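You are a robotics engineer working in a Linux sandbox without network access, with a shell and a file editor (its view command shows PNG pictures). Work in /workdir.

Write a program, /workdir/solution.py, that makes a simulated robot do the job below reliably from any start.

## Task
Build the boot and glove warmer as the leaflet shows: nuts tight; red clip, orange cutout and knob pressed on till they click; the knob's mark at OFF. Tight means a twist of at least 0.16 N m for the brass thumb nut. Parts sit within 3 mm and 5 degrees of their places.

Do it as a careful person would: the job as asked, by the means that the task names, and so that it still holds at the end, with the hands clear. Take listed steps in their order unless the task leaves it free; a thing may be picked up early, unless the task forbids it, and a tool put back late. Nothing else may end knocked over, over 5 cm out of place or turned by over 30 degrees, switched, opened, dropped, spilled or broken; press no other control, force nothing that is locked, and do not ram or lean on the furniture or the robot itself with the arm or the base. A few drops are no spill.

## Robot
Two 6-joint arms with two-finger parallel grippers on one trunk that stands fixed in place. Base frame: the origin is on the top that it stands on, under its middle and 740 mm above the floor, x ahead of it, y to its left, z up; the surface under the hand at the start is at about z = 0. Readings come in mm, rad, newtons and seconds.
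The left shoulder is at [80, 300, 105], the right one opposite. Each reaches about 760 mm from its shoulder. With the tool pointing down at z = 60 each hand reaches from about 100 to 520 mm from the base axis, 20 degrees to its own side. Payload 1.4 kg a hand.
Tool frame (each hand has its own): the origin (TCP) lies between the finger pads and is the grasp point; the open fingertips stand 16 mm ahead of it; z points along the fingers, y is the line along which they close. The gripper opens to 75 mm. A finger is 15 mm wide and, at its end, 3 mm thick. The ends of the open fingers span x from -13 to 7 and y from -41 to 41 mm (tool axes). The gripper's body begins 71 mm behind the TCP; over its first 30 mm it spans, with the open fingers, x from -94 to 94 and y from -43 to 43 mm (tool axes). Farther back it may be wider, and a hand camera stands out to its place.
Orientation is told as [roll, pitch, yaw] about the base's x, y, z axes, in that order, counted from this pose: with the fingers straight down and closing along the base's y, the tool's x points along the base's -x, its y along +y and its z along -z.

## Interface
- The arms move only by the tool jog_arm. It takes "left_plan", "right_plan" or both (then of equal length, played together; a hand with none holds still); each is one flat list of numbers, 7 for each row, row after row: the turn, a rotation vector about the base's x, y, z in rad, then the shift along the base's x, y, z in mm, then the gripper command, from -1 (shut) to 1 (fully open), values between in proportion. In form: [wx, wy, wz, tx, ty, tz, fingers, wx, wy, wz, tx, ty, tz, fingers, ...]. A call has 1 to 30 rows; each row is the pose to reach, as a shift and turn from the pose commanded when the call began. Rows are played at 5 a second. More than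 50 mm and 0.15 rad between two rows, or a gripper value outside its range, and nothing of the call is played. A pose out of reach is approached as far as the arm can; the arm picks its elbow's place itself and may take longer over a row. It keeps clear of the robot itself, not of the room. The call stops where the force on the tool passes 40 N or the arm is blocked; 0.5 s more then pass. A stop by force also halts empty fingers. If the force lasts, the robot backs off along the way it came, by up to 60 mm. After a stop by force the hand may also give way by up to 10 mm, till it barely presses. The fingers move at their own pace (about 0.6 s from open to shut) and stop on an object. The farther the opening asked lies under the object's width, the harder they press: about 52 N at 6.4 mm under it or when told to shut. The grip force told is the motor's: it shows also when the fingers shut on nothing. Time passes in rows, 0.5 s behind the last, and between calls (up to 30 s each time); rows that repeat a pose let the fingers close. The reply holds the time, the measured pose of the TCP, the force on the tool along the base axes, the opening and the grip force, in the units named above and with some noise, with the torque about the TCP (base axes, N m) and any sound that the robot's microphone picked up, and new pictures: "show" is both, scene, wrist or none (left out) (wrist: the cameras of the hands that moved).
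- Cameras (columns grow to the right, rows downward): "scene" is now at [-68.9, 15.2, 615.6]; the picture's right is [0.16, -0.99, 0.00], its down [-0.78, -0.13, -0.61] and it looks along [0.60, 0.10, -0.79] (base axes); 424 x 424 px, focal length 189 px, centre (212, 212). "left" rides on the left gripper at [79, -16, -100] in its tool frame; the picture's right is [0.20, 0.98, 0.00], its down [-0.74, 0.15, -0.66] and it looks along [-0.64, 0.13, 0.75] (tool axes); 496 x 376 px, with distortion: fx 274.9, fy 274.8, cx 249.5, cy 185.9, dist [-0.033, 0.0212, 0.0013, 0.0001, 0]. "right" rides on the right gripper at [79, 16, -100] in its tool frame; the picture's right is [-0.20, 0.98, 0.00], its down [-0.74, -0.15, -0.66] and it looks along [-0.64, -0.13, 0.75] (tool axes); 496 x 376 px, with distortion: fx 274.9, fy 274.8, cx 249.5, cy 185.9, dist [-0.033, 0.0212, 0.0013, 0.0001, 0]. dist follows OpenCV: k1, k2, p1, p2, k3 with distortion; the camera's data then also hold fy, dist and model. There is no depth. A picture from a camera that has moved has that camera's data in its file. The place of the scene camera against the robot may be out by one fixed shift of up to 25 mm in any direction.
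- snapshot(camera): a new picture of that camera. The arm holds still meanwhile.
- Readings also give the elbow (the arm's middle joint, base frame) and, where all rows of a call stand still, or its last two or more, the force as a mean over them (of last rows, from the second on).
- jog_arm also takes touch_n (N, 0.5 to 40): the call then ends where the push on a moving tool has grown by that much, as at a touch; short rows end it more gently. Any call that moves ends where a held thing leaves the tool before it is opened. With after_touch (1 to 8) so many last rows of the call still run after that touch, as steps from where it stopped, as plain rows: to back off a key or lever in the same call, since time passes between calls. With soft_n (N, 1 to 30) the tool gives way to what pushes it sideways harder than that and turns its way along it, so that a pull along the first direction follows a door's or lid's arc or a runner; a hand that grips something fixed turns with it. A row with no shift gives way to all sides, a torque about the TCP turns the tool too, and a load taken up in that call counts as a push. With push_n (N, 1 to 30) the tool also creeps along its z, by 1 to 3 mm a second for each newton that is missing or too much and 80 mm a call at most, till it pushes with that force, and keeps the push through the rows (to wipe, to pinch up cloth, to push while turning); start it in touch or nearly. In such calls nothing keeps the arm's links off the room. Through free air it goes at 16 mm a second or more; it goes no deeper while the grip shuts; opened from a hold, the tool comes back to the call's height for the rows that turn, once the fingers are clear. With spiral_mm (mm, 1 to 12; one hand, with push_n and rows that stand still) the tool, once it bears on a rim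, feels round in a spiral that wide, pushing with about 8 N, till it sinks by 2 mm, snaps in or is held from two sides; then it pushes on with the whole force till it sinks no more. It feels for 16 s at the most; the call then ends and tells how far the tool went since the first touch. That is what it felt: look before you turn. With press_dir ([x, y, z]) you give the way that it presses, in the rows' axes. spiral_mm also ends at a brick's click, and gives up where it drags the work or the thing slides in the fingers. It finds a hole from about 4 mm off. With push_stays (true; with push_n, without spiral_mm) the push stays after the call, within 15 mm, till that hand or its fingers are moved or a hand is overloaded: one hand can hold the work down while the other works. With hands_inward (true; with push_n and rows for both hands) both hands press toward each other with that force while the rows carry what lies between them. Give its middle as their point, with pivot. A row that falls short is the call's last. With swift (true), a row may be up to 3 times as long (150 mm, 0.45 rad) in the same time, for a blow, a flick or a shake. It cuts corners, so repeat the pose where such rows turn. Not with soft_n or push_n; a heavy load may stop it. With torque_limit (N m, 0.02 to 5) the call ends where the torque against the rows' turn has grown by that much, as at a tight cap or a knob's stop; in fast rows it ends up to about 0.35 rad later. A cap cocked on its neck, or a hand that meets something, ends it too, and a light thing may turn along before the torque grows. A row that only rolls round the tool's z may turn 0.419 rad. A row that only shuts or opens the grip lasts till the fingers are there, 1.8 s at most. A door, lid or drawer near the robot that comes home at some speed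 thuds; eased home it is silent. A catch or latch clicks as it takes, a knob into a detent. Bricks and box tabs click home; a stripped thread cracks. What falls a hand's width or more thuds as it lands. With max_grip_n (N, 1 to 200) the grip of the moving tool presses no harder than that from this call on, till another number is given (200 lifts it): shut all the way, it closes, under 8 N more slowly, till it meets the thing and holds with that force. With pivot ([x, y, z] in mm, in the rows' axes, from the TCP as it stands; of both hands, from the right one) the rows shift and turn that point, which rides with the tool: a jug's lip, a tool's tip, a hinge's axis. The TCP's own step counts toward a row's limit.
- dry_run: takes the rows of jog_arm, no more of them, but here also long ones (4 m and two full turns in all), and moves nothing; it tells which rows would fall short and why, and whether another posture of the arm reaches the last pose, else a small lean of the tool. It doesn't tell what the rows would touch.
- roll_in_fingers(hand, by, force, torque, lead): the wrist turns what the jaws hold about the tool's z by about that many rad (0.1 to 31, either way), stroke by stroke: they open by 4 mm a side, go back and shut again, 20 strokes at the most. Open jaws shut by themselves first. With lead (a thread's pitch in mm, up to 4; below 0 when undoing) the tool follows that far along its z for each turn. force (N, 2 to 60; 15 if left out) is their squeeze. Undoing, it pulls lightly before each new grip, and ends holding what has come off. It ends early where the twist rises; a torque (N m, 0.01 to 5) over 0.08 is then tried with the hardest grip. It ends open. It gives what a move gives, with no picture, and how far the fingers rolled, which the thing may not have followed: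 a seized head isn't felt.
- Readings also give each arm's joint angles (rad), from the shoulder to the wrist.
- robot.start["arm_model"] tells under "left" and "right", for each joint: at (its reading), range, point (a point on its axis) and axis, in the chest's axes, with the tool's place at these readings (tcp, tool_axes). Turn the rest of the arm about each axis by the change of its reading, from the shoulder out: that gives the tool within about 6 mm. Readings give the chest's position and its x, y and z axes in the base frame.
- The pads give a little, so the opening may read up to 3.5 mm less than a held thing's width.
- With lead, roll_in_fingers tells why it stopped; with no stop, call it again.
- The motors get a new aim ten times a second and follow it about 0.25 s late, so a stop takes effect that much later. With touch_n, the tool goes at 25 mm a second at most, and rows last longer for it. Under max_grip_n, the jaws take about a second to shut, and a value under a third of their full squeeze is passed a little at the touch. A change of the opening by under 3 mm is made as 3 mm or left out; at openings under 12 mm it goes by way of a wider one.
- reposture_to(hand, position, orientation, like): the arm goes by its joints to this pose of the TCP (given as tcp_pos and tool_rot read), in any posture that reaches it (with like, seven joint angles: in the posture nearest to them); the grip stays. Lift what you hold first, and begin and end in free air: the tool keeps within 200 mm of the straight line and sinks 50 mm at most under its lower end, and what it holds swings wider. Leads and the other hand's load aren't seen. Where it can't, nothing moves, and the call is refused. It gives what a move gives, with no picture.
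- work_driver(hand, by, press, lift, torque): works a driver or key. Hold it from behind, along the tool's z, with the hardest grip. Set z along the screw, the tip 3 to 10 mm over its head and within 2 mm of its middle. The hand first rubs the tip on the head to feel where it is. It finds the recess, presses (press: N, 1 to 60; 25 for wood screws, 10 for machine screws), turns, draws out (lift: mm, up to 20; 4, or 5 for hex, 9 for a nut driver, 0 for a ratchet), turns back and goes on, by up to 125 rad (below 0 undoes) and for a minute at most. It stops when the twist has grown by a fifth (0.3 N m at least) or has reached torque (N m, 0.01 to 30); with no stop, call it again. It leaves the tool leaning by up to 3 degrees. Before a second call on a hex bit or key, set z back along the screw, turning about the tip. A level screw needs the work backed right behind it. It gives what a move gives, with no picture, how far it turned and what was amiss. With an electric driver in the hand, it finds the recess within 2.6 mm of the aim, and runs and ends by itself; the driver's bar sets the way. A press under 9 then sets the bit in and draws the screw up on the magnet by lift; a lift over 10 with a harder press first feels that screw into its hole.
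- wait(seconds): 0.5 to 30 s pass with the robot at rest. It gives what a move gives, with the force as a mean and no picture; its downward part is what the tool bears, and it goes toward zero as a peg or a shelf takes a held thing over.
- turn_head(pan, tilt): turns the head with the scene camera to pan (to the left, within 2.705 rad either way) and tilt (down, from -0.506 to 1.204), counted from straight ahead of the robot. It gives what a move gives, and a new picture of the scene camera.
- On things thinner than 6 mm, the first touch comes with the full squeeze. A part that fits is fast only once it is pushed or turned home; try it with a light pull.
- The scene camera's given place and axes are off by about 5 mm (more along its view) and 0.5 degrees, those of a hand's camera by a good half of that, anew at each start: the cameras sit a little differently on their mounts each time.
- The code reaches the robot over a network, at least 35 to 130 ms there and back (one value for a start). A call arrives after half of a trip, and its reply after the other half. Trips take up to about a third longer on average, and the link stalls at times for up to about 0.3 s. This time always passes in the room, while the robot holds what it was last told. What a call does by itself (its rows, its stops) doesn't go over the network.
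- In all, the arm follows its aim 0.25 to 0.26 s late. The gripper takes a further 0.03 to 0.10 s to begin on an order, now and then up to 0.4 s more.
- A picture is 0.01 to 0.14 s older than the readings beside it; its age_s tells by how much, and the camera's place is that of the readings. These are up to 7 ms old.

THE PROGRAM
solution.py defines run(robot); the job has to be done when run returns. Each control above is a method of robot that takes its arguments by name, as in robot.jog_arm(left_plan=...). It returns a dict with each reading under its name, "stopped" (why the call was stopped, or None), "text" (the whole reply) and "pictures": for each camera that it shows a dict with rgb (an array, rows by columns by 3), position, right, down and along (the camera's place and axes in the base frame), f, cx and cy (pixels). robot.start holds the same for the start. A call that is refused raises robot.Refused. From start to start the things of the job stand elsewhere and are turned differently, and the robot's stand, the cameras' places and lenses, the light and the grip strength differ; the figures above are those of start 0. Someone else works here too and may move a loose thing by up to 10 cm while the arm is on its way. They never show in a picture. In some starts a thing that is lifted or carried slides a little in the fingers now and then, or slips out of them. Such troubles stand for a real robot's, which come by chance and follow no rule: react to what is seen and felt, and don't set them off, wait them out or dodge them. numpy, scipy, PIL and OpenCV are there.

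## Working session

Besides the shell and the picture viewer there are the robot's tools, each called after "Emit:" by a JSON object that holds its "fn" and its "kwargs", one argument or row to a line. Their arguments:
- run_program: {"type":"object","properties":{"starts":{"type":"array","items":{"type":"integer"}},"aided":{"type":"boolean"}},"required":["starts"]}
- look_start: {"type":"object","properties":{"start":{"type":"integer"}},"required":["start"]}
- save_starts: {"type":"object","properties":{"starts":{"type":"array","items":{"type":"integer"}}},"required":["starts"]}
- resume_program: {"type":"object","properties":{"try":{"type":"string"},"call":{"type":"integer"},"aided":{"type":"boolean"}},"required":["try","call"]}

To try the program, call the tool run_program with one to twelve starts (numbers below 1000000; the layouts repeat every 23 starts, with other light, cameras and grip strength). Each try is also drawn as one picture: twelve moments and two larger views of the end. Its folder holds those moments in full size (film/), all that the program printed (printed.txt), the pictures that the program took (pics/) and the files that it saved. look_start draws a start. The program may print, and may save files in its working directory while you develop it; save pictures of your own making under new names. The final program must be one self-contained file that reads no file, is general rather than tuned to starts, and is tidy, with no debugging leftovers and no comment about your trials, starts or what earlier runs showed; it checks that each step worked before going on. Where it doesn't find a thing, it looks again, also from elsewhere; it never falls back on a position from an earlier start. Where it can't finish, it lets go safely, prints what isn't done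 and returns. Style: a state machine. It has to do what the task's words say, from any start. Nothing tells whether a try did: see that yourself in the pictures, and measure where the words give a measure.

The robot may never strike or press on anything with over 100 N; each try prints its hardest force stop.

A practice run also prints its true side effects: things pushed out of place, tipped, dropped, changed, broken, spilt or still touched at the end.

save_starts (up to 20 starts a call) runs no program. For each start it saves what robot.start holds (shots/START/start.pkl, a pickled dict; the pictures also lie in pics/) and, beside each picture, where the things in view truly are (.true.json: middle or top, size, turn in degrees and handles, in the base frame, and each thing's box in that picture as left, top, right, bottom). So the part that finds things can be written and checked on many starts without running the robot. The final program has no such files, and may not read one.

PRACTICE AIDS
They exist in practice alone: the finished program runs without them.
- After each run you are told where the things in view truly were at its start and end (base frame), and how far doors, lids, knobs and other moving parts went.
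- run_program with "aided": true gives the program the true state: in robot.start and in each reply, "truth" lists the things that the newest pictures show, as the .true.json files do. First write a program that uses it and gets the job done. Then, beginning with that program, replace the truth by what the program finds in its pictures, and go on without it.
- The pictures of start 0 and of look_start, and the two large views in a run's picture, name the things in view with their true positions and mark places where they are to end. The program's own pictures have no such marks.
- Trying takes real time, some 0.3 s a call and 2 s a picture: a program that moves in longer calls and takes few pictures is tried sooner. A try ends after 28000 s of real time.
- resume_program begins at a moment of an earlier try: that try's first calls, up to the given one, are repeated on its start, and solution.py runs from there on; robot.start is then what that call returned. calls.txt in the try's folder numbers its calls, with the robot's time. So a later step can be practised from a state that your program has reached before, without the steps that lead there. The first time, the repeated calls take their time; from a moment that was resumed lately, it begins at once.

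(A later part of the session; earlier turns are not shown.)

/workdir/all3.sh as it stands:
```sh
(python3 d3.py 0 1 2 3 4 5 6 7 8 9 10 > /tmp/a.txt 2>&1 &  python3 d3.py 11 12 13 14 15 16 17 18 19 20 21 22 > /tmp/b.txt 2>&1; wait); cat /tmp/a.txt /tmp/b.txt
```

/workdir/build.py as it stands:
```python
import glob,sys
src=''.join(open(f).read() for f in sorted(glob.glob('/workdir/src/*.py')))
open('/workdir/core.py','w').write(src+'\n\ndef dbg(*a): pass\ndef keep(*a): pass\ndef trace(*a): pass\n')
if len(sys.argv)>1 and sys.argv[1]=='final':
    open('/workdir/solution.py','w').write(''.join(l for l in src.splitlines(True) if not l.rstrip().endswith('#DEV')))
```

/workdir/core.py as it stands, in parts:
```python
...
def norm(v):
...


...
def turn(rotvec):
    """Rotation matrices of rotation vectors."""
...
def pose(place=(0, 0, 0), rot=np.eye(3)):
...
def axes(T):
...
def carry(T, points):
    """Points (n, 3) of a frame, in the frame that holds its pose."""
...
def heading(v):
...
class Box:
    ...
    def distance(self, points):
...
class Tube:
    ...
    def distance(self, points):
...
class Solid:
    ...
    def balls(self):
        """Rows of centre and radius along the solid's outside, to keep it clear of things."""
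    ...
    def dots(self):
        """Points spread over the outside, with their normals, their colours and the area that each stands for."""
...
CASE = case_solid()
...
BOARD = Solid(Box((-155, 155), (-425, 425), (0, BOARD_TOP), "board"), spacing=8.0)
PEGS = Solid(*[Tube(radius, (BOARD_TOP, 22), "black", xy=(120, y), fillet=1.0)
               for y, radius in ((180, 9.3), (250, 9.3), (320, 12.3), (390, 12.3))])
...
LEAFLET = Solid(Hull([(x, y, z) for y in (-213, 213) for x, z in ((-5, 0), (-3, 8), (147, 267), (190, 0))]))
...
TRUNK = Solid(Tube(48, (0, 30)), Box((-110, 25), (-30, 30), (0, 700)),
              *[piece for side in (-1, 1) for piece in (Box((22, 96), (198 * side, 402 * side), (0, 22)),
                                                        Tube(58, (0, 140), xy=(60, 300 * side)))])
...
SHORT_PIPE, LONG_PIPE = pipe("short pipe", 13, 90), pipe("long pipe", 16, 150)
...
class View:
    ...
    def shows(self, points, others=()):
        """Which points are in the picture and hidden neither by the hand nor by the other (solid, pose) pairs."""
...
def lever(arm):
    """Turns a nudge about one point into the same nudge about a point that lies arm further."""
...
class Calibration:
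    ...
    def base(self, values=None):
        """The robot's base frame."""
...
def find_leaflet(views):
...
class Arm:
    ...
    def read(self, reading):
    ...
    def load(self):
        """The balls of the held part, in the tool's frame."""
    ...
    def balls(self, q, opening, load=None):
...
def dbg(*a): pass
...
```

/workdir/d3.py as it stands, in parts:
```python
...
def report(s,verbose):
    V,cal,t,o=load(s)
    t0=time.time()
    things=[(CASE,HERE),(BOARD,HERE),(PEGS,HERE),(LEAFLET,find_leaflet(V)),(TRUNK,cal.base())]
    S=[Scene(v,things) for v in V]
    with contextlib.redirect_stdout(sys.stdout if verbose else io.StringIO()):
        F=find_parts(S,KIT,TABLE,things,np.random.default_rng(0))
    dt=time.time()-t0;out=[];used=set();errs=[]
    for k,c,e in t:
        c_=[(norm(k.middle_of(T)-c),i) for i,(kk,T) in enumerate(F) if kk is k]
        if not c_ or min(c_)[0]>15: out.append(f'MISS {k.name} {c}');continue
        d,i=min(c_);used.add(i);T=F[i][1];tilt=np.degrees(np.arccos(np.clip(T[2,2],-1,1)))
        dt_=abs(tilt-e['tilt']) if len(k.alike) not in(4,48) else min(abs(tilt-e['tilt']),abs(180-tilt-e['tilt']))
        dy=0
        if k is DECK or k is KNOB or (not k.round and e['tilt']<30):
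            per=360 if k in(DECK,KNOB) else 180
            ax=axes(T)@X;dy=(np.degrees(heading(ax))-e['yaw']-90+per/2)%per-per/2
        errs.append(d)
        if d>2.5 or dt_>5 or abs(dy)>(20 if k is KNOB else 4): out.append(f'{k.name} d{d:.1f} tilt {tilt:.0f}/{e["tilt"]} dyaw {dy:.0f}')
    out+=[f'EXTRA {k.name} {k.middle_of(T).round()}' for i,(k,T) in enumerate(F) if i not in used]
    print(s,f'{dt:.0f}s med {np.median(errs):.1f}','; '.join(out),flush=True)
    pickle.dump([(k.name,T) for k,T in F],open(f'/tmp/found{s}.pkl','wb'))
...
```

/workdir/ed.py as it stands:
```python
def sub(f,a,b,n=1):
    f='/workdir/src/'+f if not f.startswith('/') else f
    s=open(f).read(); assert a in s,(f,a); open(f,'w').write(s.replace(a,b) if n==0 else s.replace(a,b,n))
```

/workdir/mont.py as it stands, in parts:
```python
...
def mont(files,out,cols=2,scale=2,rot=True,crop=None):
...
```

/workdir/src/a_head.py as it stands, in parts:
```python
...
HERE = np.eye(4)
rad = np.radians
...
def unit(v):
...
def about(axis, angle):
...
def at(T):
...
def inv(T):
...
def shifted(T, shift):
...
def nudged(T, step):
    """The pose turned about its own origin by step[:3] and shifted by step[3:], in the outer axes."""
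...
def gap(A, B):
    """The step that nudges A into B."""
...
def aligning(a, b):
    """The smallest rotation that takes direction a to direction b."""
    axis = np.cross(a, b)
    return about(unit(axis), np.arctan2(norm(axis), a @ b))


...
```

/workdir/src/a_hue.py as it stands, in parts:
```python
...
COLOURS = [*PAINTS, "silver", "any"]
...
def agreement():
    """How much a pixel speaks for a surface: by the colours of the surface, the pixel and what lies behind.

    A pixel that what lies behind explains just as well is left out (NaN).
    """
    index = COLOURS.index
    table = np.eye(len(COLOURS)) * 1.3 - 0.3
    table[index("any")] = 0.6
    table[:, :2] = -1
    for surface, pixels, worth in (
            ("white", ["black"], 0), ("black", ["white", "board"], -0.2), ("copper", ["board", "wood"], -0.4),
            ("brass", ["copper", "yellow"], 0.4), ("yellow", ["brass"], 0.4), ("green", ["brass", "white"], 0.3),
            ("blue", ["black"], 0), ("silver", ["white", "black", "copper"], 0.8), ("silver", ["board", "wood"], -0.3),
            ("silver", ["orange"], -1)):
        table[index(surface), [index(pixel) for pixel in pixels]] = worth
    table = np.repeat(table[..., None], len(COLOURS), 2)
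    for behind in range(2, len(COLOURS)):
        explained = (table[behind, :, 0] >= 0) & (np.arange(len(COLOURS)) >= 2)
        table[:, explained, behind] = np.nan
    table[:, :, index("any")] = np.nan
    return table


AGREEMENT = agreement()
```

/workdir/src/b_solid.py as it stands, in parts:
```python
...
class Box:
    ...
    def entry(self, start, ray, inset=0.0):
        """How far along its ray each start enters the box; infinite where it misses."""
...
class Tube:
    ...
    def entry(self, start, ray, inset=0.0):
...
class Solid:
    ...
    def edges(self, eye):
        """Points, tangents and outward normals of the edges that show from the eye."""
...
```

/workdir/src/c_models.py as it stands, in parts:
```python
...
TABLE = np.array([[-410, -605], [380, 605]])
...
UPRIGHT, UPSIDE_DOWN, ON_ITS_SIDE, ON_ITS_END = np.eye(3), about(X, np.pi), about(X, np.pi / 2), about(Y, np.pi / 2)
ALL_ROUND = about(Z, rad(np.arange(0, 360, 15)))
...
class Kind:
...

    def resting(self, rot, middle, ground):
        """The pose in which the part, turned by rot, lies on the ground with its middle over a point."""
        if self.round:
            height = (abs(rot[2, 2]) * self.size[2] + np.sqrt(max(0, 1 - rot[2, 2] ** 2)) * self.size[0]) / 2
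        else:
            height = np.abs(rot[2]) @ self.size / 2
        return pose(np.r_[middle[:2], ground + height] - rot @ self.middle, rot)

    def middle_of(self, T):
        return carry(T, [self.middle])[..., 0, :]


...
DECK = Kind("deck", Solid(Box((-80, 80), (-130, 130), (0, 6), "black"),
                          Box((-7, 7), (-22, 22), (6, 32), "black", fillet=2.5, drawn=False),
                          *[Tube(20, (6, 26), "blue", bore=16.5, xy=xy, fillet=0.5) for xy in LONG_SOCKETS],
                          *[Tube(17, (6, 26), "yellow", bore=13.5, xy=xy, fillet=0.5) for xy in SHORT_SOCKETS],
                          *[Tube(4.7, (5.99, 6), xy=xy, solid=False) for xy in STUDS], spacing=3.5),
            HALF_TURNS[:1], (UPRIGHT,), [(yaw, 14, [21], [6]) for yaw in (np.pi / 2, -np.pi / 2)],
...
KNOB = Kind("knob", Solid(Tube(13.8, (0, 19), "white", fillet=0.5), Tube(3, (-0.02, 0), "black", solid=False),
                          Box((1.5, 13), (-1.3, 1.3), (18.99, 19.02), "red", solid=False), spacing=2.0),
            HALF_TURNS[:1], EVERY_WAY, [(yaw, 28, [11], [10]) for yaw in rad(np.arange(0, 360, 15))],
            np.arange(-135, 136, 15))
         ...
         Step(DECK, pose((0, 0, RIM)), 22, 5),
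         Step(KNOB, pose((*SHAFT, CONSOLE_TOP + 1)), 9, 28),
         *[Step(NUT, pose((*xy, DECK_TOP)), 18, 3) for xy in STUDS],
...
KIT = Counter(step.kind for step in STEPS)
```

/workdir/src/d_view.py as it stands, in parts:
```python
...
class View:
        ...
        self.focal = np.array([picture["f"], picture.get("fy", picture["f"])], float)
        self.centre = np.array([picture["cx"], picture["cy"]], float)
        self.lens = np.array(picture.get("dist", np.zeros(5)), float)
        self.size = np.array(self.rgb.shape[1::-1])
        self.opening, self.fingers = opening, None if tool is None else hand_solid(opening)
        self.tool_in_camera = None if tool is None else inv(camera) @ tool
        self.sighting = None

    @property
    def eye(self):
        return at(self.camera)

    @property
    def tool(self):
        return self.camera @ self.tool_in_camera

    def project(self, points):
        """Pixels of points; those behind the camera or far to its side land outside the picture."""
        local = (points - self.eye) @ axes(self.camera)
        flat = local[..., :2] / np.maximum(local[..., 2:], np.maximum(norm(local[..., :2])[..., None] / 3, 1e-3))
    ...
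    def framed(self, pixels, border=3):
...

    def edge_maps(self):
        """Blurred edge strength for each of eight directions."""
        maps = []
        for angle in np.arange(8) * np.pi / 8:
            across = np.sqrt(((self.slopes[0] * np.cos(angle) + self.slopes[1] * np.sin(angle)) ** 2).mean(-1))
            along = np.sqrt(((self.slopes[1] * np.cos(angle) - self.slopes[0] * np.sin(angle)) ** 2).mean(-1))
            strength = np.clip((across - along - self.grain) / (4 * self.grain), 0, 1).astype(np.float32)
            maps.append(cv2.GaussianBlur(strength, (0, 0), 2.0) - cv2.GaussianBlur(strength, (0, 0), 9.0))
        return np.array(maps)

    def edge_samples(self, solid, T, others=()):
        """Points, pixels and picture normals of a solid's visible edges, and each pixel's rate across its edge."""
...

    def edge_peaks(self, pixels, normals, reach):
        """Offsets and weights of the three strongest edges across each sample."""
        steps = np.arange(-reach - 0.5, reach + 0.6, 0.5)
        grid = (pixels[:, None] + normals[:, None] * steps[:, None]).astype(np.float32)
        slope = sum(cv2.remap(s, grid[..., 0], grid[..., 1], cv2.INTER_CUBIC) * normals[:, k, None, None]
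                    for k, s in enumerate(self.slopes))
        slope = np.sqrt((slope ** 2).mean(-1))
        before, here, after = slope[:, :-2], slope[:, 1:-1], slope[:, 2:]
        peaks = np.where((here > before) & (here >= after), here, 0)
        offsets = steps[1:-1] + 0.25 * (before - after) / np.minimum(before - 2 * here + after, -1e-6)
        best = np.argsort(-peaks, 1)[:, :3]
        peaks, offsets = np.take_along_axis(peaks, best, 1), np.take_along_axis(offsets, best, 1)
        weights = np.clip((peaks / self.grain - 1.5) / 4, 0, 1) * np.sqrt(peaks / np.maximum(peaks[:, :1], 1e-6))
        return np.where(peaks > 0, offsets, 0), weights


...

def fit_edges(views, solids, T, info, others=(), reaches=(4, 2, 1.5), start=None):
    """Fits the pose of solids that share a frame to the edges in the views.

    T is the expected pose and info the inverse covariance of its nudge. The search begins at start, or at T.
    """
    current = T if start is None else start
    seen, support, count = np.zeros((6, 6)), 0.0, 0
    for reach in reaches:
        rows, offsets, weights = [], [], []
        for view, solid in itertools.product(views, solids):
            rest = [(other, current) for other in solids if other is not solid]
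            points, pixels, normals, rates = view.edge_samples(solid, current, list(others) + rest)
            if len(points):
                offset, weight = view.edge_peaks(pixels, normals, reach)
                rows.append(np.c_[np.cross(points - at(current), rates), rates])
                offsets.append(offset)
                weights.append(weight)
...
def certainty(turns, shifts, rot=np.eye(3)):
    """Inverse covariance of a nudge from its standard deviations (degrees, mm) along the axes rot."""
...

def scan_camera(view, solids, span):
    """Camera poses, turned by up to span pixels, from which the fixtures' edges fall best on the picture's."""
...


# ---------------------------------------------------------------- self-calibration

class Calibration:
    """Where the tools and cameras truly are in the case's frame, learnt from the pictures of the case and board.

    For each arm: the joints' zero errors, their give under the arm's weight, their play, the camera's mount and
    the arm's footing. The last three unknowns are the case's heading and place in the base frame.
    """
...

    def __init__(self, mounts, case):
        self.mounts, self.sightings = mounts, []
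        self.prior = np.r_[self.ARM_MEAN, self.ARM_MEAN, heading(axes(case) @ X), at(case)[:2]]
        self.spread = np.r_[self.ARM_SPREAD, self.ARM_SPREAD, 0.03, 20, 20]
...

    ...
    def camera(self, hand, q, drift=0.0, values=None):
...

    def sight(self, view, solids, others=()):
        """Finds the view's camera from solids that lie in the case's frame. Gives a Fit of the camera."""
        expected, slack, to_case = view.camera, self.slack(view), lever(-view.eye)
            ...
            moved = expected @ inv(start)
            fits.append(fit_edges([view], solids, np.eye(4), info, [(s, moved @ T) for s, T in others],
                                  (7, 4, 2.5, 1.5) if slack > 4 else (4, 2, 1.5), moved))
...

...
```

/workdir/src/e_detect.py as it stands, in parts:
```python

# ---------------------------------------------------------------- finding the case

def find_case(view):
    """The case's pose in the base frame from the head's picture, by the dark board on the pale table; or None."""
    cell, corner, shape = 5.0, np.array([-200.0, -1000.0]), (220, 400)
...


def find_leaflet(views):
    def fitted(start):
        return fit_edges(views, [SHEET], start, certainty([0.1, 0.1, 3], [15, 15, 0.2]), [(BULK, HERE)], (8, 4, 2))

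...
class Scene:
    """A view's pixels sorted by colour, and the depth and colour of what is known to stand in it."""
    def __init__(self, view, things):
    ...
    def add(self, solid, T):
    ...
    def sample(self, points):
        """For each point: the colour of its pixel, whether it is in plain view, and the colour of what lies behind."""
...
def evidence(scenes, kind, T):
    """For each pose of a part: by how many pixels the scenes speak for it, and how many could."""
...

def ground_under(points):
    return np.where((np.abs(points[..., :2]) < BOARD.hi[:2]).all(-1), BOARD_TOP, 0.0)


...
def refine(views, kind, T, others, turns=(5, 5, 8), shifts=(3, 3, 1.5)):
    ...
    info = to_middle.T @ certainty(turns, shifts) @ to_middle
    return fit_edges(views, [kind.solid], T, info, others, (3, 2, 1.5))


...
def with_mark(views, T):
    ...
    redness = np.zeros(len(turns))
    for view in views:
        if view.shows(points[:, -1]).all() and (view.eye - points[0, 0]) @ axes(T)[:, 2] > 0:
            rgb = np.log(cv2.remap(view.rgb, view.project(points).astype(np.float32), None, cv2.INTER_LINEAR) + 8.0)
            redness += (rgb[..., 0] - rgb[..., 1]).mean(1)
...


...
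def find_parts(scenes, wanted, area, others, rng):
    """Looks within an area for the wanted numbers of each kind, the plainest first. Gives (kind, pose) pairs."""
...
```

View /workdir/v/m.png

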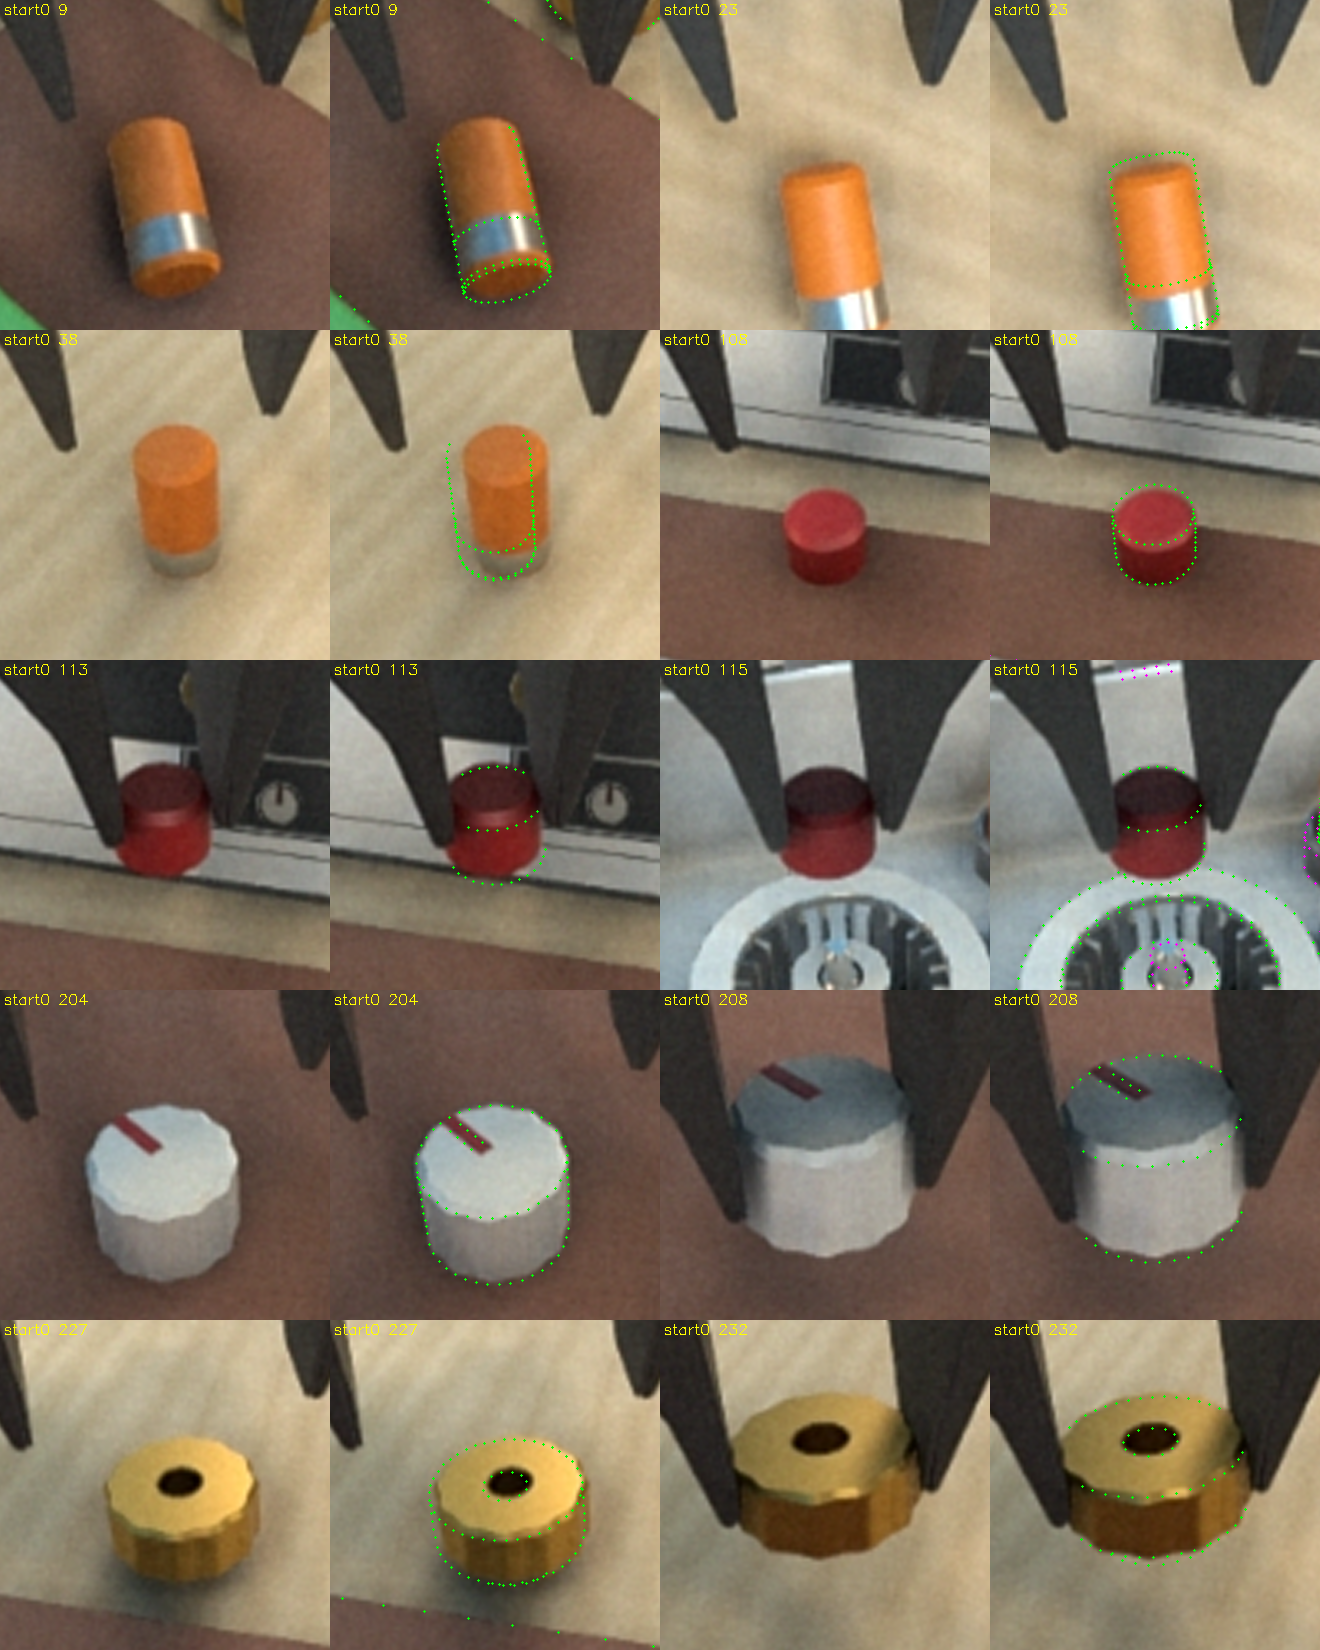

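```bash
cd /workdir && python3 - <<'E'
import json,glob,collections
S=collections.defaultdict(collections.Counter)
for f in glob.glob('shots/*/*.true.json')+glob.glob('shots/*/pics/*.true.json')+glob.glob('pics/*.true.json')+glob.glob('start0/pics/*.true.json'):
    d=json.load(open(f))
    for t in (d if isinstance(d,list) else d.get('things',[])):
        S[t['name']][(tuple(t.get('size',())),round(t.get('tilt',0)/30)*30)]+=1
print(t)
for k,v in S.items(): print(k,v.most_common(4))
E
ls runs/013_start0/pics | head -5; cat runs/013_start0/calls.txt | sed -n '1,4p;280,300p' | cut -c1-200
```

```text
{'name': 'brass thumb nut', 'centre': [519.0, -177.0, 8.0], 'size': [30.0, 30.0, 16.0], 'yaw': 65.0, 'tilt': 0, 'foot_top_z': [0.0, 16.0]}
white fan wheel [(((56.0, 56.0, 28.0), 0), 120)]
copper heater block [(((24.0, 56.0, 40.0), 0), 108), (((24.0, 56.0, 40.0), 90), 12)]
green dust filter [(((12.0, 56.0, 46.0), 0), 75), (((12.0, 56.0, 46.0), 90), 45)]
black charcoal filter [(((16.0, 56.0, 46.0), 0), 96), (((16.0, 56.0, 46.0), 90), 24)]
black warmer deck [(((260.0, 160.0, 32.0), 0), 120)]
long air pipe [(((32.0, 32.0, 150.0), 0), 141), (((32.0, 32.0, 150.0), 90), 72)]
blue boot nozzle [(((40.0, 40.0, 52.0), 0), 207), (((40.0, 40.0, 52.0), 30), 3)]
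yellow glove nozzle [(((34.0, 34.0, 52.0), 0), 237), (((34.0, 34.0, 52.0), 90), 3)]
short air pipe [(((26.0, 26.0, 90.0), 0), 201)]
orange thermal cutout [(((16.0, 16.0, 30.0), 90), 102), (((16.0, 16.0, 30.0), 0), 6)]
brass thumb nut [(((30.0, 30.0, 16.0), 0), 216), (((30.0, 30.0, 16.0), 30), 9)]
white timer knob [(((28.0, 28.0, 19.0), 0), 63)]
red fan clip [(((16.0, 16.0, 12.0), 0), 39)]
grey warmer case [(((260.0, 210.0, 82.0), 0), 9)]
brown parts board [(((850.0, 310.0, 22.0), 0), 12)]
000_left.json
000_left.png
000_right.json
000_right.png
000_scene.json
1 1.3 s reposture_to
2 3.3 s jog_arm
3 4.1 s reposture_to
4 6.1 s jog_arm
280 619.6 s jog_arm
281 621.0 s jog_arm
282 622.6 s jog_arm
283 622.6 s snapshot
284 626.5 s jog_arm
285 629.5 s jog_arm
286 630.5 s jog_arm
287 630.5 s snapshot
288 632.4 s jog_arm
289 633.4 s jog_arm
290 634.4 s jog_arm
291 636.0 s jog_arm
292 636.1 s snapshot
293 639.7 s jog_arm
294 639.8 s snapshot
295 641.1 s jog_arm
296 644.3 s jog_arm
297 644.4 s snapshot
298 647.5 s jog_arm
299 647.6 s snapshot
300 651.0 s jog_arm
```

```bash
cd /workdir && cp -r src /tmp/src_old && python3 - <<'E'
from ed import sub
f='d_view.py'
sub(f,'''    def edge_maps(self):
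        """Blurred''','''    @property
    @lru_cache(1)
    def edge_maps(self):
        """Blurred''')
sub(f,'''    def edge_peaks(self''','''    def outline(self, things, T, others=()):
        """The edge samples of (solid, pose) pairs that share the frame T."""
        placed = [(solid, T @ local) for solid, local in things]
        found = [self.edge_samples(*thing, [*others, *placed[:k], *placed[k + 1:]]) for k, thing in enumerate(placed)]
        return [np.vstack(column) for column in zip(*found)]

    def edge_scores(self, pixels, normals):
        """How well sets of edge samples lie on the picture's edges."""
        bins = np.round(heading(normals) * 8 / np.pi).astype(int) % 8
        spots = np.clip(pixels + 0.5, 0, self.size - 1).astype(int)
        return (self.edge_maps[bins, spots[..., 1], spots[..., 0]] * self.framed(pixels, 0)).mean(-1)

    def edge_peaks(self''')
sub(f,'''def fit_edges(views, solids, T, info, others=(), reaches=(4, 2, 1.5), start=None):
    """Fits the pose of solids that share a frame to the edges in the views.
''','''def fit_edges(views, things, T, info, others=(), reaches=(4, 2, 1.5), start=None):
    """Fits the frame that some (solid, pose) pairs share to the edges in the views.
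''')
sub(f,'''        for view, solid in itertools.product(views, solids):
            rest = [(other, current) for other in solids if other is not solid]
            points, pixels, normals, rates = view.edge_samples(solid, current, list(others) + rest)
''','''        for view in views:
            points, pixels, normals, rates = view.outline(things, current, others)
''')
s=open('src/d_view.py').read()
a=s.index('def scan_camera');b=s.index('# ---------------------------------------------------------------- self-cal')
s=s[:a]+'''def best_starts(view, things, T, poses, others=(), count=3):
    """Of some poses near T, a few unlike ones in which the things' edges fall best on the picture's."""
    points, _, normals, _ = view.outline(things, T, others)
    if len(points) < 10:
        return []
    pick = np.linspace(0, len(points) - 1, min(len(points), 150)).astype(int)
    points, normals = carry(inv(T), points[pick]), normals[pick]
    scores = np.concatenate([view.edge_scores(view.project(carry(some, points)), normals)
                             for some in np.array_split(poses, len(poses) // 1000 + 1)])
    poses = poses[np.argsort(-scores)[:100]]
    pixels, starts = view.project(carry(poses, points)), []
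    while len(poses) and len(starts) < count:
        starts.append(poses[0])
        unlike = norm(pixels - pixels[0]).mean(1) > 3.5
        poses, pixels = poses[unlike], pixels[unlike]
    return starts


def scan_camera(view, things, span):
    """Camera poses, turned by up to span pixels, from which the fixtures' edges fall best on the picture's."""
    _, pixels, normals, _ = view.outline(things, HERE)
    if len(pixels) < 60:
        return []
    pick = np.linspace(0, len(pixels) - 1, min(len(pixels), 350)).astype(int)
    pans = np.stack(np.meshgrid(*[np.arange(-span, span + 1, 3.0)] * 2), -1).reshape(-1, 2) / view.focal
    flat, ranked = (pixels[pick] - view.centre) / view.focal, []
    for roll, zoom in itertools.product(rad([-4, -2, 0, 2, 4]), (0.94, 1, 1.06)):
        rots = turn(np.c_[pans[:, 1], -pans[:, 0], np.full(len(pans), roll)])
        local = np.c_[flat.mean(0) + (flat - flat.mean(0)) * zoom, np.ones(len(flat))] @ rots
        scores = view.edge_scores(local[..., :2] / local[..., 2:] * view.focal + view.centre, normals[pick])
        ranked.append((scores.max(), pose(view.eye / zoom, axes(view.camera) @ rots[scores.argmax()])))
    return [camera for _, camera in sorted(ranked, key=lambda entry: -entry[0])[:5]]


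'''+s[b:]
open('src/d_view.py','w').write(s)
sub(f,'''    def sight(self, view, solids, others=()):
        """Finds the view's camera from solids that lie in the case's frame. Gives a Fit of the camera."""''','''    def sight(self, view, things, others=()):
        """Finds the view's camera from (solid, pose) pairs in the board's frame. Gives a Fit of the camera."""''')
sub(f,'scan_camera(view, solids,','scan_camera(view, things,')
sub(f,'fit_edges([view], solids, np.eye(4), info,','fit_edges([view], things, HERE, info,')
sub(f,"truly are in the case's frame","truly are in the board's frame")
sub(f,"are the case's heading","are the board's heading")
sub(f,"to_case","to_board",0)
sub(f,"def __init__(self, mounts, case):","def __init__(self, mounts, board):")
sub(f,"heading(axes(case) @ X), at(case)[:2]","heading(axes(board) @ X), at(board)[:2]")
sub('e_detect.py','fit_edges(views, [SHEET], start, certainty([0.1, 0.1, 3], [15, 15, 0.2]), [(BULK, HERE)], (8, 4, 2))','fit_edges(views, [(SHEET, HERE)], start, certainty([0.1, 0.1, 3], [15, 15, 0.2]), [(BULK, HERE)],\n                         (8, 4, 2))')
sub('e_detect.py','fit_edges(views, [kind.solid], T','fit_edges(views, [(kind.solid, HERE)], T')
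sub('a_hue.py','''("silver", ["white", "black", "copper"], 0.8), ("silver", ["board", "wood"], -0.3),
            ("silver", ["orange"], -1)):''','''("silver", COLOURS, 0.6), ("silver", ["board", "wood"], 0),
            ("silver", ["orange"], -1)):''')
E
sed -n 163,182p src/b_solid.py; cat runs/013_start1/log.txt | cut -c1-200 | head -30; grep -h -A12 Traceback runs/013_start4/log.txt | tail -4
```

```text
        return found[:, :3], found[:, 3:6], colours, found[:, 6]

    @cached_property
    def rims(self):
        rows = []
        for piece in self.pieces:
            for points, n1, n2, fillet in piece.rims(self.spacing) if piece.drawn else ():
                n1, n2 = np.broadcast_to(n1, points.shape), np.broadcast_to(n2, points.shape)
                around = points + 0.5 * np.array([n1 - n2, n2 - n1, n1 + n2])
                filled = np.zeros(around.shape[:2], bool)
                for other in self.bulk if piece.solid else ():
                    if other.colour == piece.colour:
                        filled |= other.distance(around) < 0
                flush = filled.sum(0) % 2 == 1
                rows.append(np.c_[points, n1, n2, np.full(len(points), fillet)][~flush])
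        return np.vstack(rows)

    def edges(self, eye):
        """Points, tangents and outward normals of the edges that show from the eye."""
        points, n1, n2, fillet = np.split(self.rims, [3, 6, 9], 1)
   10 == choose call 6
   10 orange cutout right c15.1 w16 t3>0 [  92. -455.    8.]>[  -2. -482.    8.] hold[-24.  -0.  13.]
   27   [view 9]
   27   pre 0.53 101 [-0.3  0.4  1.9 -1.7 -0.6 -0.3]
   29   glide miss [-0.1 -0.3  0.2  0.7  1.5 -0.8] [ 2.5  0.1  2.4 -6.2 -1.7 -1.9]
   30   glide miss [ 0.  -0.1  0.3  0.7  1.3  0. ] [ 1.   0.2 -1.2 -1.2  0.9  1.5]
   31   closed 14.7 16 [-0.   0.   0.  -0.1  0.1 -0. ]
   32   [view 14]
   32   hold 0.27 30 [ 0.2 -0.1  0.2  0.5 -0.8 -0.4] sight 0.7 34 [-0.  0. -0.  0. -0. -0.]
   32 == deliver call 14
   34   [view 16]
   34   hold 0.2 33 [-0.  -0.3 -0.3 -0.4  0.3 -0.1] sight 0.56 35 [ 0. -0. -0.  0.  0. -0.]
   36   down [ 0.2 -0.2 -0.1  0.9  0.1  1. ]
   39   [view 21]
   39   left 0.48 101 [-0.   0.  -0.  -1.5 -1.4 -0.3]
   39 == choose call 21
   39 orange cutout right c9.6 w16 t37>53 [  -4. -483.    8.]>[-190. -210.    0.] hold[19. -0. 29.]
   48   [view 24]
   48   pre 0.42 104 [-0.1  0.   0.3 -0.3  0.3 -0.1]
   50   glide miss [-0.2 -0.3  0.6  1.1  1.3 -0.5] [ 5.7  4.1 -2.6 -4.9 -1.4  4.6]
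   50   glide miss [ 0.   0.1  0.2  0.8  1.6 -0.4] [ 5.7  3.1 -2.  -1.  -1.7 -5.4]
   52   closed 14.7 16 [-0.  -0.   0.   0.1  0.2 -0. ]
   53   [view 29]
   53   hold 0.33 84 [-0.   3.   0.2  2.  -0.3 -0.3] sight 0.83 50 [-0.  -0.  -0.   0.   0.1 -0.1]
   53 == deliver call 29
   60   [view 32]
   60   hold 0.43 84 [ 0.1  2.4  0.1  1.9 -0.4  0.1] sight 0.58 417 [-0.1 -0.3 -0.2  0.4 -0.2 -0.3]
   62   down [ 0.5 -0.2  0.2 -0.5  1.5  4. ]
   66   [view 37]
   66   left 0.26 104 [0.  0.  0.  1.8 3.3 0. ]
    ~~~~~~~~~~~~~~~^^^^^^^^^^^^^^^^^^^^^^^^^^^^^^^^^^^^^^^^^^^^^^^^^^^^^^^^^^^^^^^^^^^^^^^^^^^^^^^^^^^
  File "/workdir/core.py", line 1644, in travel
    self.jog(arm, np.vstack([self.paced(arm, np.linspace(a, b, 30), pace) for a, b in legs] + [goal]))
    ~~~~~~~~^^^^^^^^^^^^^^^^^^^^^^^^^^^^^^^^^^^^^^^^^^^^^^^^^^^^^^^^^^^^^^^^^^^^^^^^^^^^^^^^^^^^^^^^^^
```

```bash
cd /workdir && python3 - <<'E'
from ed import sub
sub('a_hue.py','''("silver", COLOURS, 0.6), ("silver", ["board", "wood"], 0),
            ("silver", ["orange"], -1)):''','''("silver", COLOURS, -0.05), ("silver", ["orange"], -1),
            ("silver", ["white", "black", "copper", "blue"], 0.8)):''')
s=open('src/e_detect.py').read()
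a=s.index('def ground_under')
s=s[:a]+'''class Ground:
    """The heights of the tops on which a loose part may lie: those of the table and of some upright things."""

    def __init__(self, things):
        self.heights = np.zeros(TABLE[1] - TABLE[0], np.uint8)
        for solid, T in things:
            for piece in solid.bulk:
                corners = carry(T, list(itertools.product(*zip(piece.lo, piece.hi))))
                (x0, y0), (x1, y1) = self.cells(np.array([corners.min(0), corners.max(0) + 1]))
                window, top = self.heights[x0:x1, y0:y1], corners[:, 2].mean() + (piece.hi - piece.lo)[2] / 2
                flat = np.moveaxis(np.mgrid[x0:x1, y0:y1], 0, -1) + TABLE[0] + 0.5
                covered = piece.distance(carry(inv(T), np.dstack([flat, np.full(window.shape, top - 0.5)]))) <= 0
                window[covered] = np.maximum(window[covered], round(top))

    def cells(self, points):
        return np.clip(points[..., :2] - TABLE[0], 0, np.array(self.heights.shape) - 1).astype(int)

    def under(self, points):
        return self.heights[tuple(np.moveaxis(self.cells(points), -1, 0))].astype(float)

    def laid(self, kind, rot, middle):
        """Poses in which a part, turned by rot, touches the ground with its middle over a point."""
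        T = pose(middle * [1, 1, 0] - rot @ kind.middle, rot)
        points = carry(T, kind.solid.balls[:, :3])
        return shifted(T, (self.under(points) - points[..., 2]).max(-1)[..., None] * Z)


def refine(views, kind, T, others, turns=(5, 5, 8), shifts=(3, 3, 1.5)):
    """Fits a part to the edges in the views, from a pose that is known to about so many degrees and mm."""
    to_middle = lever(kind.middle_of(T) - at(T))
    info = to_middle.T @ certainty(turns, shifts) @ to_middle
    return fit_edges(views, [(kind.solid, HERE)], T, info, others, (3, 2, 1.5))


def with_mark(views, T):
    """The knob's pose, turned about its axis to where the views show its red mark."""
    turns = T @ pose(rot=about(Z, rad(np.arange(0, 360, 3))))
    points = carry(turns, [(r, y, 19) for r in (5, 7, 9, 11) for y in (-0.7, 0.7)])
    redness = np.zeros(len(turns))
    for view in views:
        seen = view.shows(points[:, -1])
        if seen.mean() > 0.6 and (view.eye - points[0, 0]) @ axes(T)[:, 2] > 0:
            rgb = np.log(cv2.remap(view.rgb, view.project(points).astype(np.float32), None, cv2.INTER_LINEAR) + 8.0)
            tint = (rgb[..., 0] - rgb[..., 1]).mean(1)
            redness += (tint - np.median(tint)) * seen
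    return turns[redness.argmax() if redness.max() > 0.1 else 0]


@dataclass(eq=False)
class Guess:
    score: float
    kind: Kind
    T: np.ndarray
    rest: np.ndarray
    scenes: list
    judged: bool = False


class Finder:
    """Finds loose parts in views, by their colours and edges, among the things that are known to stand there."""

    def __init__(self, views, things, ground, rng):
        self.things, self.ground, self.rng = list(things), ground, rng
        self.scenes = [Scene(view, things) for view in views]

    def best_scenes(self, point):
        """The scenes that show a place best."""
        around = point + 18 * np.array([X, -X, Y, -Y, Z])
        worth = np.array([scene.sample(around)[1].mean() / norm(scene.view.eye - point) for scene in self.scenes])
        return [self.scenes[k] for k in np.argsort(-worth)[:5] if worth[k] > 0]

    def likely_spots(self, kinds, area):
        """For each kind, the spots within an area (two corners) over which its colour gathers."""
        cell = 5.0
        flat = np.dstack(np.meshgrid(*[np.arange(low, high, cell) for low, high in np.transpose(area)], indexing="ij"))
        points = np.stack([np.dstack([flat, self.ground.under(flat) + height]) for height in (4, 13, 30)])
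        votes = {kind.colour: np.zeros(points.shape[:3], np.float32) for kind in kinds}
        views = np.zeros(points.shape[:3])
        for scene in self.scenes:
            labels, seen, behind = scene.sample(points)
            views += seen
            for colour, tally in votes.items():
                tally += seen * np.nan_to_num(AGREEMENT[COLOURS.index(colour), labels, behind])
        spots = {}
        for kind in kinds:
            share = np.maximum(votes[kind.colour] / (views + 1), 0)[:1 if kind is DECK else 3].mean(0)
            share = cv2.GaussianBlur(share, (0, 0), np.median(kind.size) / cell / 4)
            peaks = np.argwhere((share == cv2.dilate(share, np.ones((7, 7)))) & (share > 0.04))
            peaks = peaks[np.argsort(-share[tuple(peaks.T)])][:14 if kind.colour in ("white", "black") else 6]
            spots[kind] = points[1][tuple(peaks.T)]
        return spots

    def guess(self, scenes, kind, rest, spot):
        """The pose near a spot in which a part that rests this way agrees best with the colours."""
        rng = self.rng
        turning = not (kind.round and abs(rest[2, 2]) > 0.9 and len(kind.alike) > 1)
        count = 160 if turning else 50
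        spread = np.ptp(kind.solid.corners @ rest.T, axis=0)[:2].max() / 4 + 3
        rot = about(Z, rng.uniform(0, 2 * np.pi, count)) @ rest
        middle = spot + rng.normal(0, spread, (count, 3))
        for shift, yaw, tilt in ((0.5, 16, 0), (0.3, 9, 0), (0.15, 5, 5), (0.1, 3, 5), (0.05, 2, 3), (0, 0, 0)):
            T = self.ground.laid(kind, rot, middle)
            scores = evidence(scenes, kind, T)[0]
            best = np.argsort(-scores)[:5]
            if scores[best[0]] < 0 and yaw < 10:
                break
            kept = np.r_[best, best[rng.integers(0, 5, count // 4) // 2], best[rng.integers(0, 5, count // 8)]]
            fresh = (np.arange(len(kept)) >= 5)[:, None]
            flips = about(Z, np.pi * (rng.random(len(kept)) < 0.25) * fresh[:, 0])
            rot = turn(rng.normal(0, rad([tilt, tilt, yaw]), (len(kept), 3)) * fresh) @ flips @ rot[kept]
            middle = middle[kept] + rng.normal(0, shift * spread + 0.5, (len(kept), 3)) * fresh
        return Guess(scores[best[0]], kind, T[best[0]], rest, scenes)

    def rested(self, views, kind, T):
        """Fits a part that lies on the ground: flat on a face if that fits as well as tilted."""
        free = refine(views, kind, T, self.things, (6, 6, 8), (3, 3, 2))
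        lowered = self.ground.laid(kind, axes(free.T), kind.middle_of(free.T))
        free = refine(views, kind, lowered, self.things, (2, 2, 4), (2, 2, 0.3))
        up = axes(free.T)[2]
        faces = np.array([Z, -Z, unit(up * [1, 1, 0])] if kind.round else [X, -X, Y, -Y, Z, -Z])
        face = axes(free.T) @ faces[np.argmax(faces @ up)]
        lowered = self.ground.laid(kind, aligning(face, Z) @ axes(free.T), kind.middle_of(free.T))
        flat = refine(views, kind, lowered, self.things, (0.02, 0.02, 4), (2, 2, 0.02))
        return flat if flat.support > free.support - 0.04 else free

    def judge(self, guess, fit=None):
        """Fits a guess to the edges and scores it anew; one that isn't plausible gets no score."""
        views, kind = [scene.view for scene in guess.scenes], guess.kind
        fit = fit or self.rested(views, kind, guess.T)
        (total,), (possible,) = evidence(guess.scenes, kind, fit.T[None])
        plausible = total > max((0.3 if fit.support < 0.65 else 0.05) * possible, 30) and fit.support > 0.35
        guess.score, guess.judged = total * (0.3 + fit.support) / 1.3 * plausible, True
        guess.T = with_mark(views, fit.T) if kind is KNOB else fit.T
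        guess.fit = fit, total, possible  #DEV
        return guess

    def near(self, kind, T):
        """The pose of a part that is expected to have about this one, or None."""
        views = [scene.view for scene in self.scenes]
        moves = np.array(list(itertools.product([0], [0], rad([-8, -4, 0, 4, 8]), *[np.arange(-9, 10, 1.0)] * 2, [0])))
        poses = nudged(shifted(T, kind.middle_of(T) - at(T)), moves) @ pose(-kind.middle)
        starts = [T, *best_starts(views[0], [(kind.solid, HERE)], T, poses, self.things, 2)]
        expected = [self.judge(Guess(0, kind, T, None, self.scenes),
                               refine(views, kind, start, self.things, (1, 1, 3), (2, 2, 0.5))) for start in starts]
        others = [self.judge(self.guess(self.scenes, kind, rest, kind.middle_of(T))) for rest in kind.rests]
        best = max(expected + others, key=lambda guess: guess.score * (1.3 if guess in expected else 1))
        dbg('  near', [f"{g.score:.0f}/{g.fit[0].support:.2f}/{g.fit[1] / (g.fit[2] + 1):.2f}" for g in expected + others], deg(gap(T, kind.likest(best.T, T))))  #DEV
        return kind.likest(best.T, T) if best.score > 0 else None

    def parts(self, wanted, area):
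        """Looks within an area for the wanted numbers of each kind, the plainest first. Gives (kind, pose) pairs."""
        guesses, found, wanted = [], [], Counter(wanted)
        for kind, spots in self.likely_spots(list(wanted), area).items():
            for spot in spots:
                scenes = self.best_scenes(spot)
                guesses += [self.guess(scenes, kind, rest, spot) for rest in kind.rests if scenes]
        while guesses:
            guess = max(guesses, key=lambda guess: guess.score * (0.93 if guess.rest is UPSIDE_DOWN else 1))
            if wanted[guess.kind] <= 0 or guess.score <= 0:
                guesses.remove(guess)
            elif not guess.judged:
                self.judge(guess)
            else:
                found.append((guess.kind, guess.T))
                wanted[guess.kind] -= 1
                self.things.append((guess.kind.solid, guess.T))
                for scene in self.scenes:
                    scene.add(*self.things[-1])
                guesses = [self.beside(rival, guess) for rival in guesses if rival is not guess and wanted[rival.kind]]
        return found

    def beside(self, rival, found):
        """What is left of a guess once another part has been found."""
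        middle = rival.kind.middle_of(rival.T)
        if norm(middle - found.kind.middle_of(found.T)) < 120 + found.kind.size.max() / 2:
            score = evidence(rival.scenes, rival.kind, rival.T[None])[0][0]
            if 0 < score < 0.7 * rival.score:
                rival = self.guess(rival.scenes, rival.kind, rival.rest, middle)
                score = rival.score
            inside = found.kind.solid.distance(carry(inv(found.T) @ rival.T, rival.kind.solid.dots[0])) < 0
            rival.score, rival.judged = score * (inside.mean() < 0.1), False
        return rival
'''
s=s.replace('def find_case(view):\n    """The case\'s pose in the base frame from the head\'s picture, by the dark board on the pale table; or None."""','def find_board(view):\n    """The pose of the dark board on the pale table, in the base frame, from the head\'s picture; or None."""').replace('finding the case','finding the board and the leaflet')
open('src/e_detect.py','w').write(s)
sub('c_models.py','''    def middle_of(self, T):''','''    def likest(self, T, wanted):
        """Of the poses that look like T, the nearest to the wanted one."""
        if len(self.alike) >= len(ALL_ROUND):
            copies = T @ self.alike[::len(ALL_ROUND)]
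            copies = np.array([pose(at(T), aligning(axes(wanted) @ Z, axes(T) @ Z) @ axes(wanted)) for T in copies])
        else:
            copies = T @ self.alike
        return copies[norm(gap(wanted, copies)[:, :3]).argmin()]

    def middle_of(self, T):''')
sub('c_models.py','''    def resting(self, rot, middle, ground):
        """The pose in which the part, turned by rot, lies on the ground with its middle over a point."""
        if self.round:
            height = (abs(rot[2, 2]) * self.size[2] + np.sqrt(max(0, 1 - rot[2, 2] ** 2)) * self.size[0]) / 2
        else:
            height = np.abs(rot[2]) @ self.size / 2
        return pose(np.r_[middle[:2], ground + height] - rot @ self.middle, rot)

''','')
sub('c_models.py','CONSOLE_TOP + 1)), 9, 28)','CONSOLE_TOP)), 10, 28)')
sub('a_head.py','''    axis = np.cross(a, b)
    return about(unit(axis), np.arctan2(norm(axis), a @ b))''','''    axis = np.cross(a, b + 1e-7 * np.roll(a, 1) + 1e-7 * X)
    return about(unit(axis), np.arctan2(norm(axis), a @ b))''')
sub('/workdir/d3.py','''    S=[Scene(v,things) for v in V]
''','')
sub('/workdir/d3.py','F=find_parts(S,KIT,TABLE,things,np.random.default_rng(0))','F=Finder(V,things,Ground(things[:2]),np.random.default_rng(0)).parts(KIT,TABLE)')
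E
python3 build.py && time bash all3.sh
```

```text
0 27s med 0.4 EXTRA knob [ -60. -200.   15.]
1 27s med 0.6 
2 23s med 0.6 thumb nut d2.1 tilt 11/0 dyaw 0
3 26s med 0.5 
4 27s med 0.5 long pipe d2.5 tilt 91/90 dyaw 0
5 28s med 1.2 heater d4.1 tilt 0/0 dyaw 1; dust filter d3.2 tilt 2/0 dyaw -1; charcoal filter d3.6 tilt 0/0 dyaw 1; yellow nozzle d3.5 tilt 0/0 dyaw 0; yellow nozzle d4.2 tilt 0/0 dyaw 0; thumb nut d4.0 tilt 13/0 dyaw 0; thumb nut d3.4 tilt 0/0 dyaw 0; knob d3.2 tilt 0/0 dyaw 1
6 25s med 0.7 
7 25s med 0.5 long pipe d5.9 tilt 90/90 dyaw 0
8 24s med 0.4 long pipe d8.0 tilt 90/90 dyaw 0
9 24s med 0.3 thumb nut d1.5 tilt 6/0 dyaw 0
10 27s med 0.6 MISS long pipe [252. 300.  15.]; MISS short pipe [139. -77.  51.]; EXTRA short pipe [223. 305.  14.]; EXTRA long pipe [ 376. -123.   16.]
11 25s med 0.7 EXTRA knob [ -60. -201.   15.]
12 25s med 0.8 dust filter d3.9 tilt 84/92 dyaw 0; red clip d2.5 tilt 90/0 dyaw 0; thumb nut d1.4 tilt 0/6 dyaw 0
13 23s med 0.5 
14 25s med 0.6 
15 24s med 0.9 dust filter d2.3 tilt 83/90 dyaw 0
16 24s med 0.4 short pipe d11.4 tilt 90/90 dyaw 0; thumb nut d2.6 tilt 0/0 dyaw 0
17 23s med 0.5 
18 25s med 0.4 
19 26s med 0.5 thumb nut d2.8 tilt 0/29 dyaw 0
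20 24s med 0.7 
21 23s med 0.5 EXTRA knob [ -60. -200.   15.]
22 26s med 0.8 
real	4m53.603s
user	9m28.097s
sys	0m2.419s
```

```bash
cd /workdir && cat > d6.py <<'E'
import os;os.environ['OPENBLAS_NUM_THREADS']='1'
from data import *
import sys
from mont import mont
s=int(sys.argv[1]);V,cal,t,o=load(s)
things=[(CASE,HERE),(BOARD,HERE),(PEGS,HERE),(LEAFLET,find_leaflet(V)),(TRUNK,cal.base())]
F=Finder(V,things,Ground(things[:2]),np.random.default_rng(0))
out=[]
for k,c,e in t:
    if 'pipe' not in k.name: continue
    print(k.name,c,e['tilt'],e['yaw'])
    sc=F.best_scenes(c)
    for kk in (SHORT_PIPE,LONG_PIPE):
        sp=F.likely_spots([kk],TABLE)[kk];sp=sp[norm(sp[:,:2]-c[:2])<80]
        for p in sp:
            for r in kk.rests:
                g=F.guess(F.best_scenes(p),kk,r,p);s0=g.score;F.judge(g);print('   ',kk.name,p,round(s0),round(g.score),round(g.fit[0].support,2),round(g.fit[1]/(g.fit[2]+1),2),kk.middle_of(g.T).round(),round(g.T[2,2],1))
    for x in sc[:3]:
        u=x.view.project(c).astype(int);im=cv2.copyMakeBorder(x.view.rgb[...,::-1],100,100,100,100,0);u=np.clip(u,0,[495,375]);out.append(im[u[1]:u[1]+200,u[0]:u[0]+200])
mont(out,'v/m.png',6,1.2)
print(max(c[0] for s in range(23) for k,c,e in load(s)[2]))
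E
python3 d6.py 10
```

```text
long pipe [256. 381.  15.] 90 89.0
    short pipe [235. 380.  13.] 1438 0 0.21 0.14 [228. 370.  45.] 1.0
    short pipe [235. 380.  13.] 3462 1922 0.46 0.99 [256. 383.  18.] -0.0
    long pipe [235. 380.  13.] -1151 0 0.13 -0.29 [268. 379.  75.] 1.0
    long pipe [235. 380.  13.] 5200 4158 0.71 0.95 [257. 381.  16.] 0.0
long pipe [252. 300.  15.] 90 88.0
    short pipe [200. 305.  13.] 2586 0 0.29 0.7 [194. 296.  47.] 0.9
    short pipe [200. 305.  13.] 3364 0 0.26 0.97 [242. 380.  13.] -0.0
    short pipe [265. 300.  13.] 1582 861 0.37 0.82 [242. 292.  47.] 0.9
    short pipe [265. 300.  13.] 2182 1201 0.51 0.99 [229. 305.  13.] 0.0
    long pipe [200. 305.  13.] 2638 0 0.28 0.3 [206. 291.  76.] 1.0
    long pipe [200. 305.  13.] 4781 3772 0.76 0.98 [252. 300.  16.] 0.0
short pipe [122. 448.  45.] 0 -98.0
    short pipe [125. 450.  13.] 2836 2239 0.76 0.91 [122. 449.  45.] 1.0
    short pipe [125. 450.  13.] 1547 0 0.29 0.44 [133. 459.  16.] -0.0
    long pipe [125. 450.  13.] 1845 0 0.26 0.36 [124. 454.  75.] 1.0
    long pipe [125. 450.  13.] 558 0 0.2 0.06 [149. 474.  22.] -0.0
short pipe [139. -77.  51.] 0 94.0
    short pipe [140. -75.  19.] 1772 1532 0.81 0.83 [139. -77.  51.] 1.0
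    short pipe [140. -75.  19.] 1218 0 0.34 0.4 [165. -57.  19.] 0.0
    long pipe [140. -75.  19.] 1611 0 0.29 0.58 [144. -73.  81.] 1.0
    long pipe [140. -75.  19.] 1322 0 0.28 0.41 [200. -64.  22.] 0.0
256.0
```

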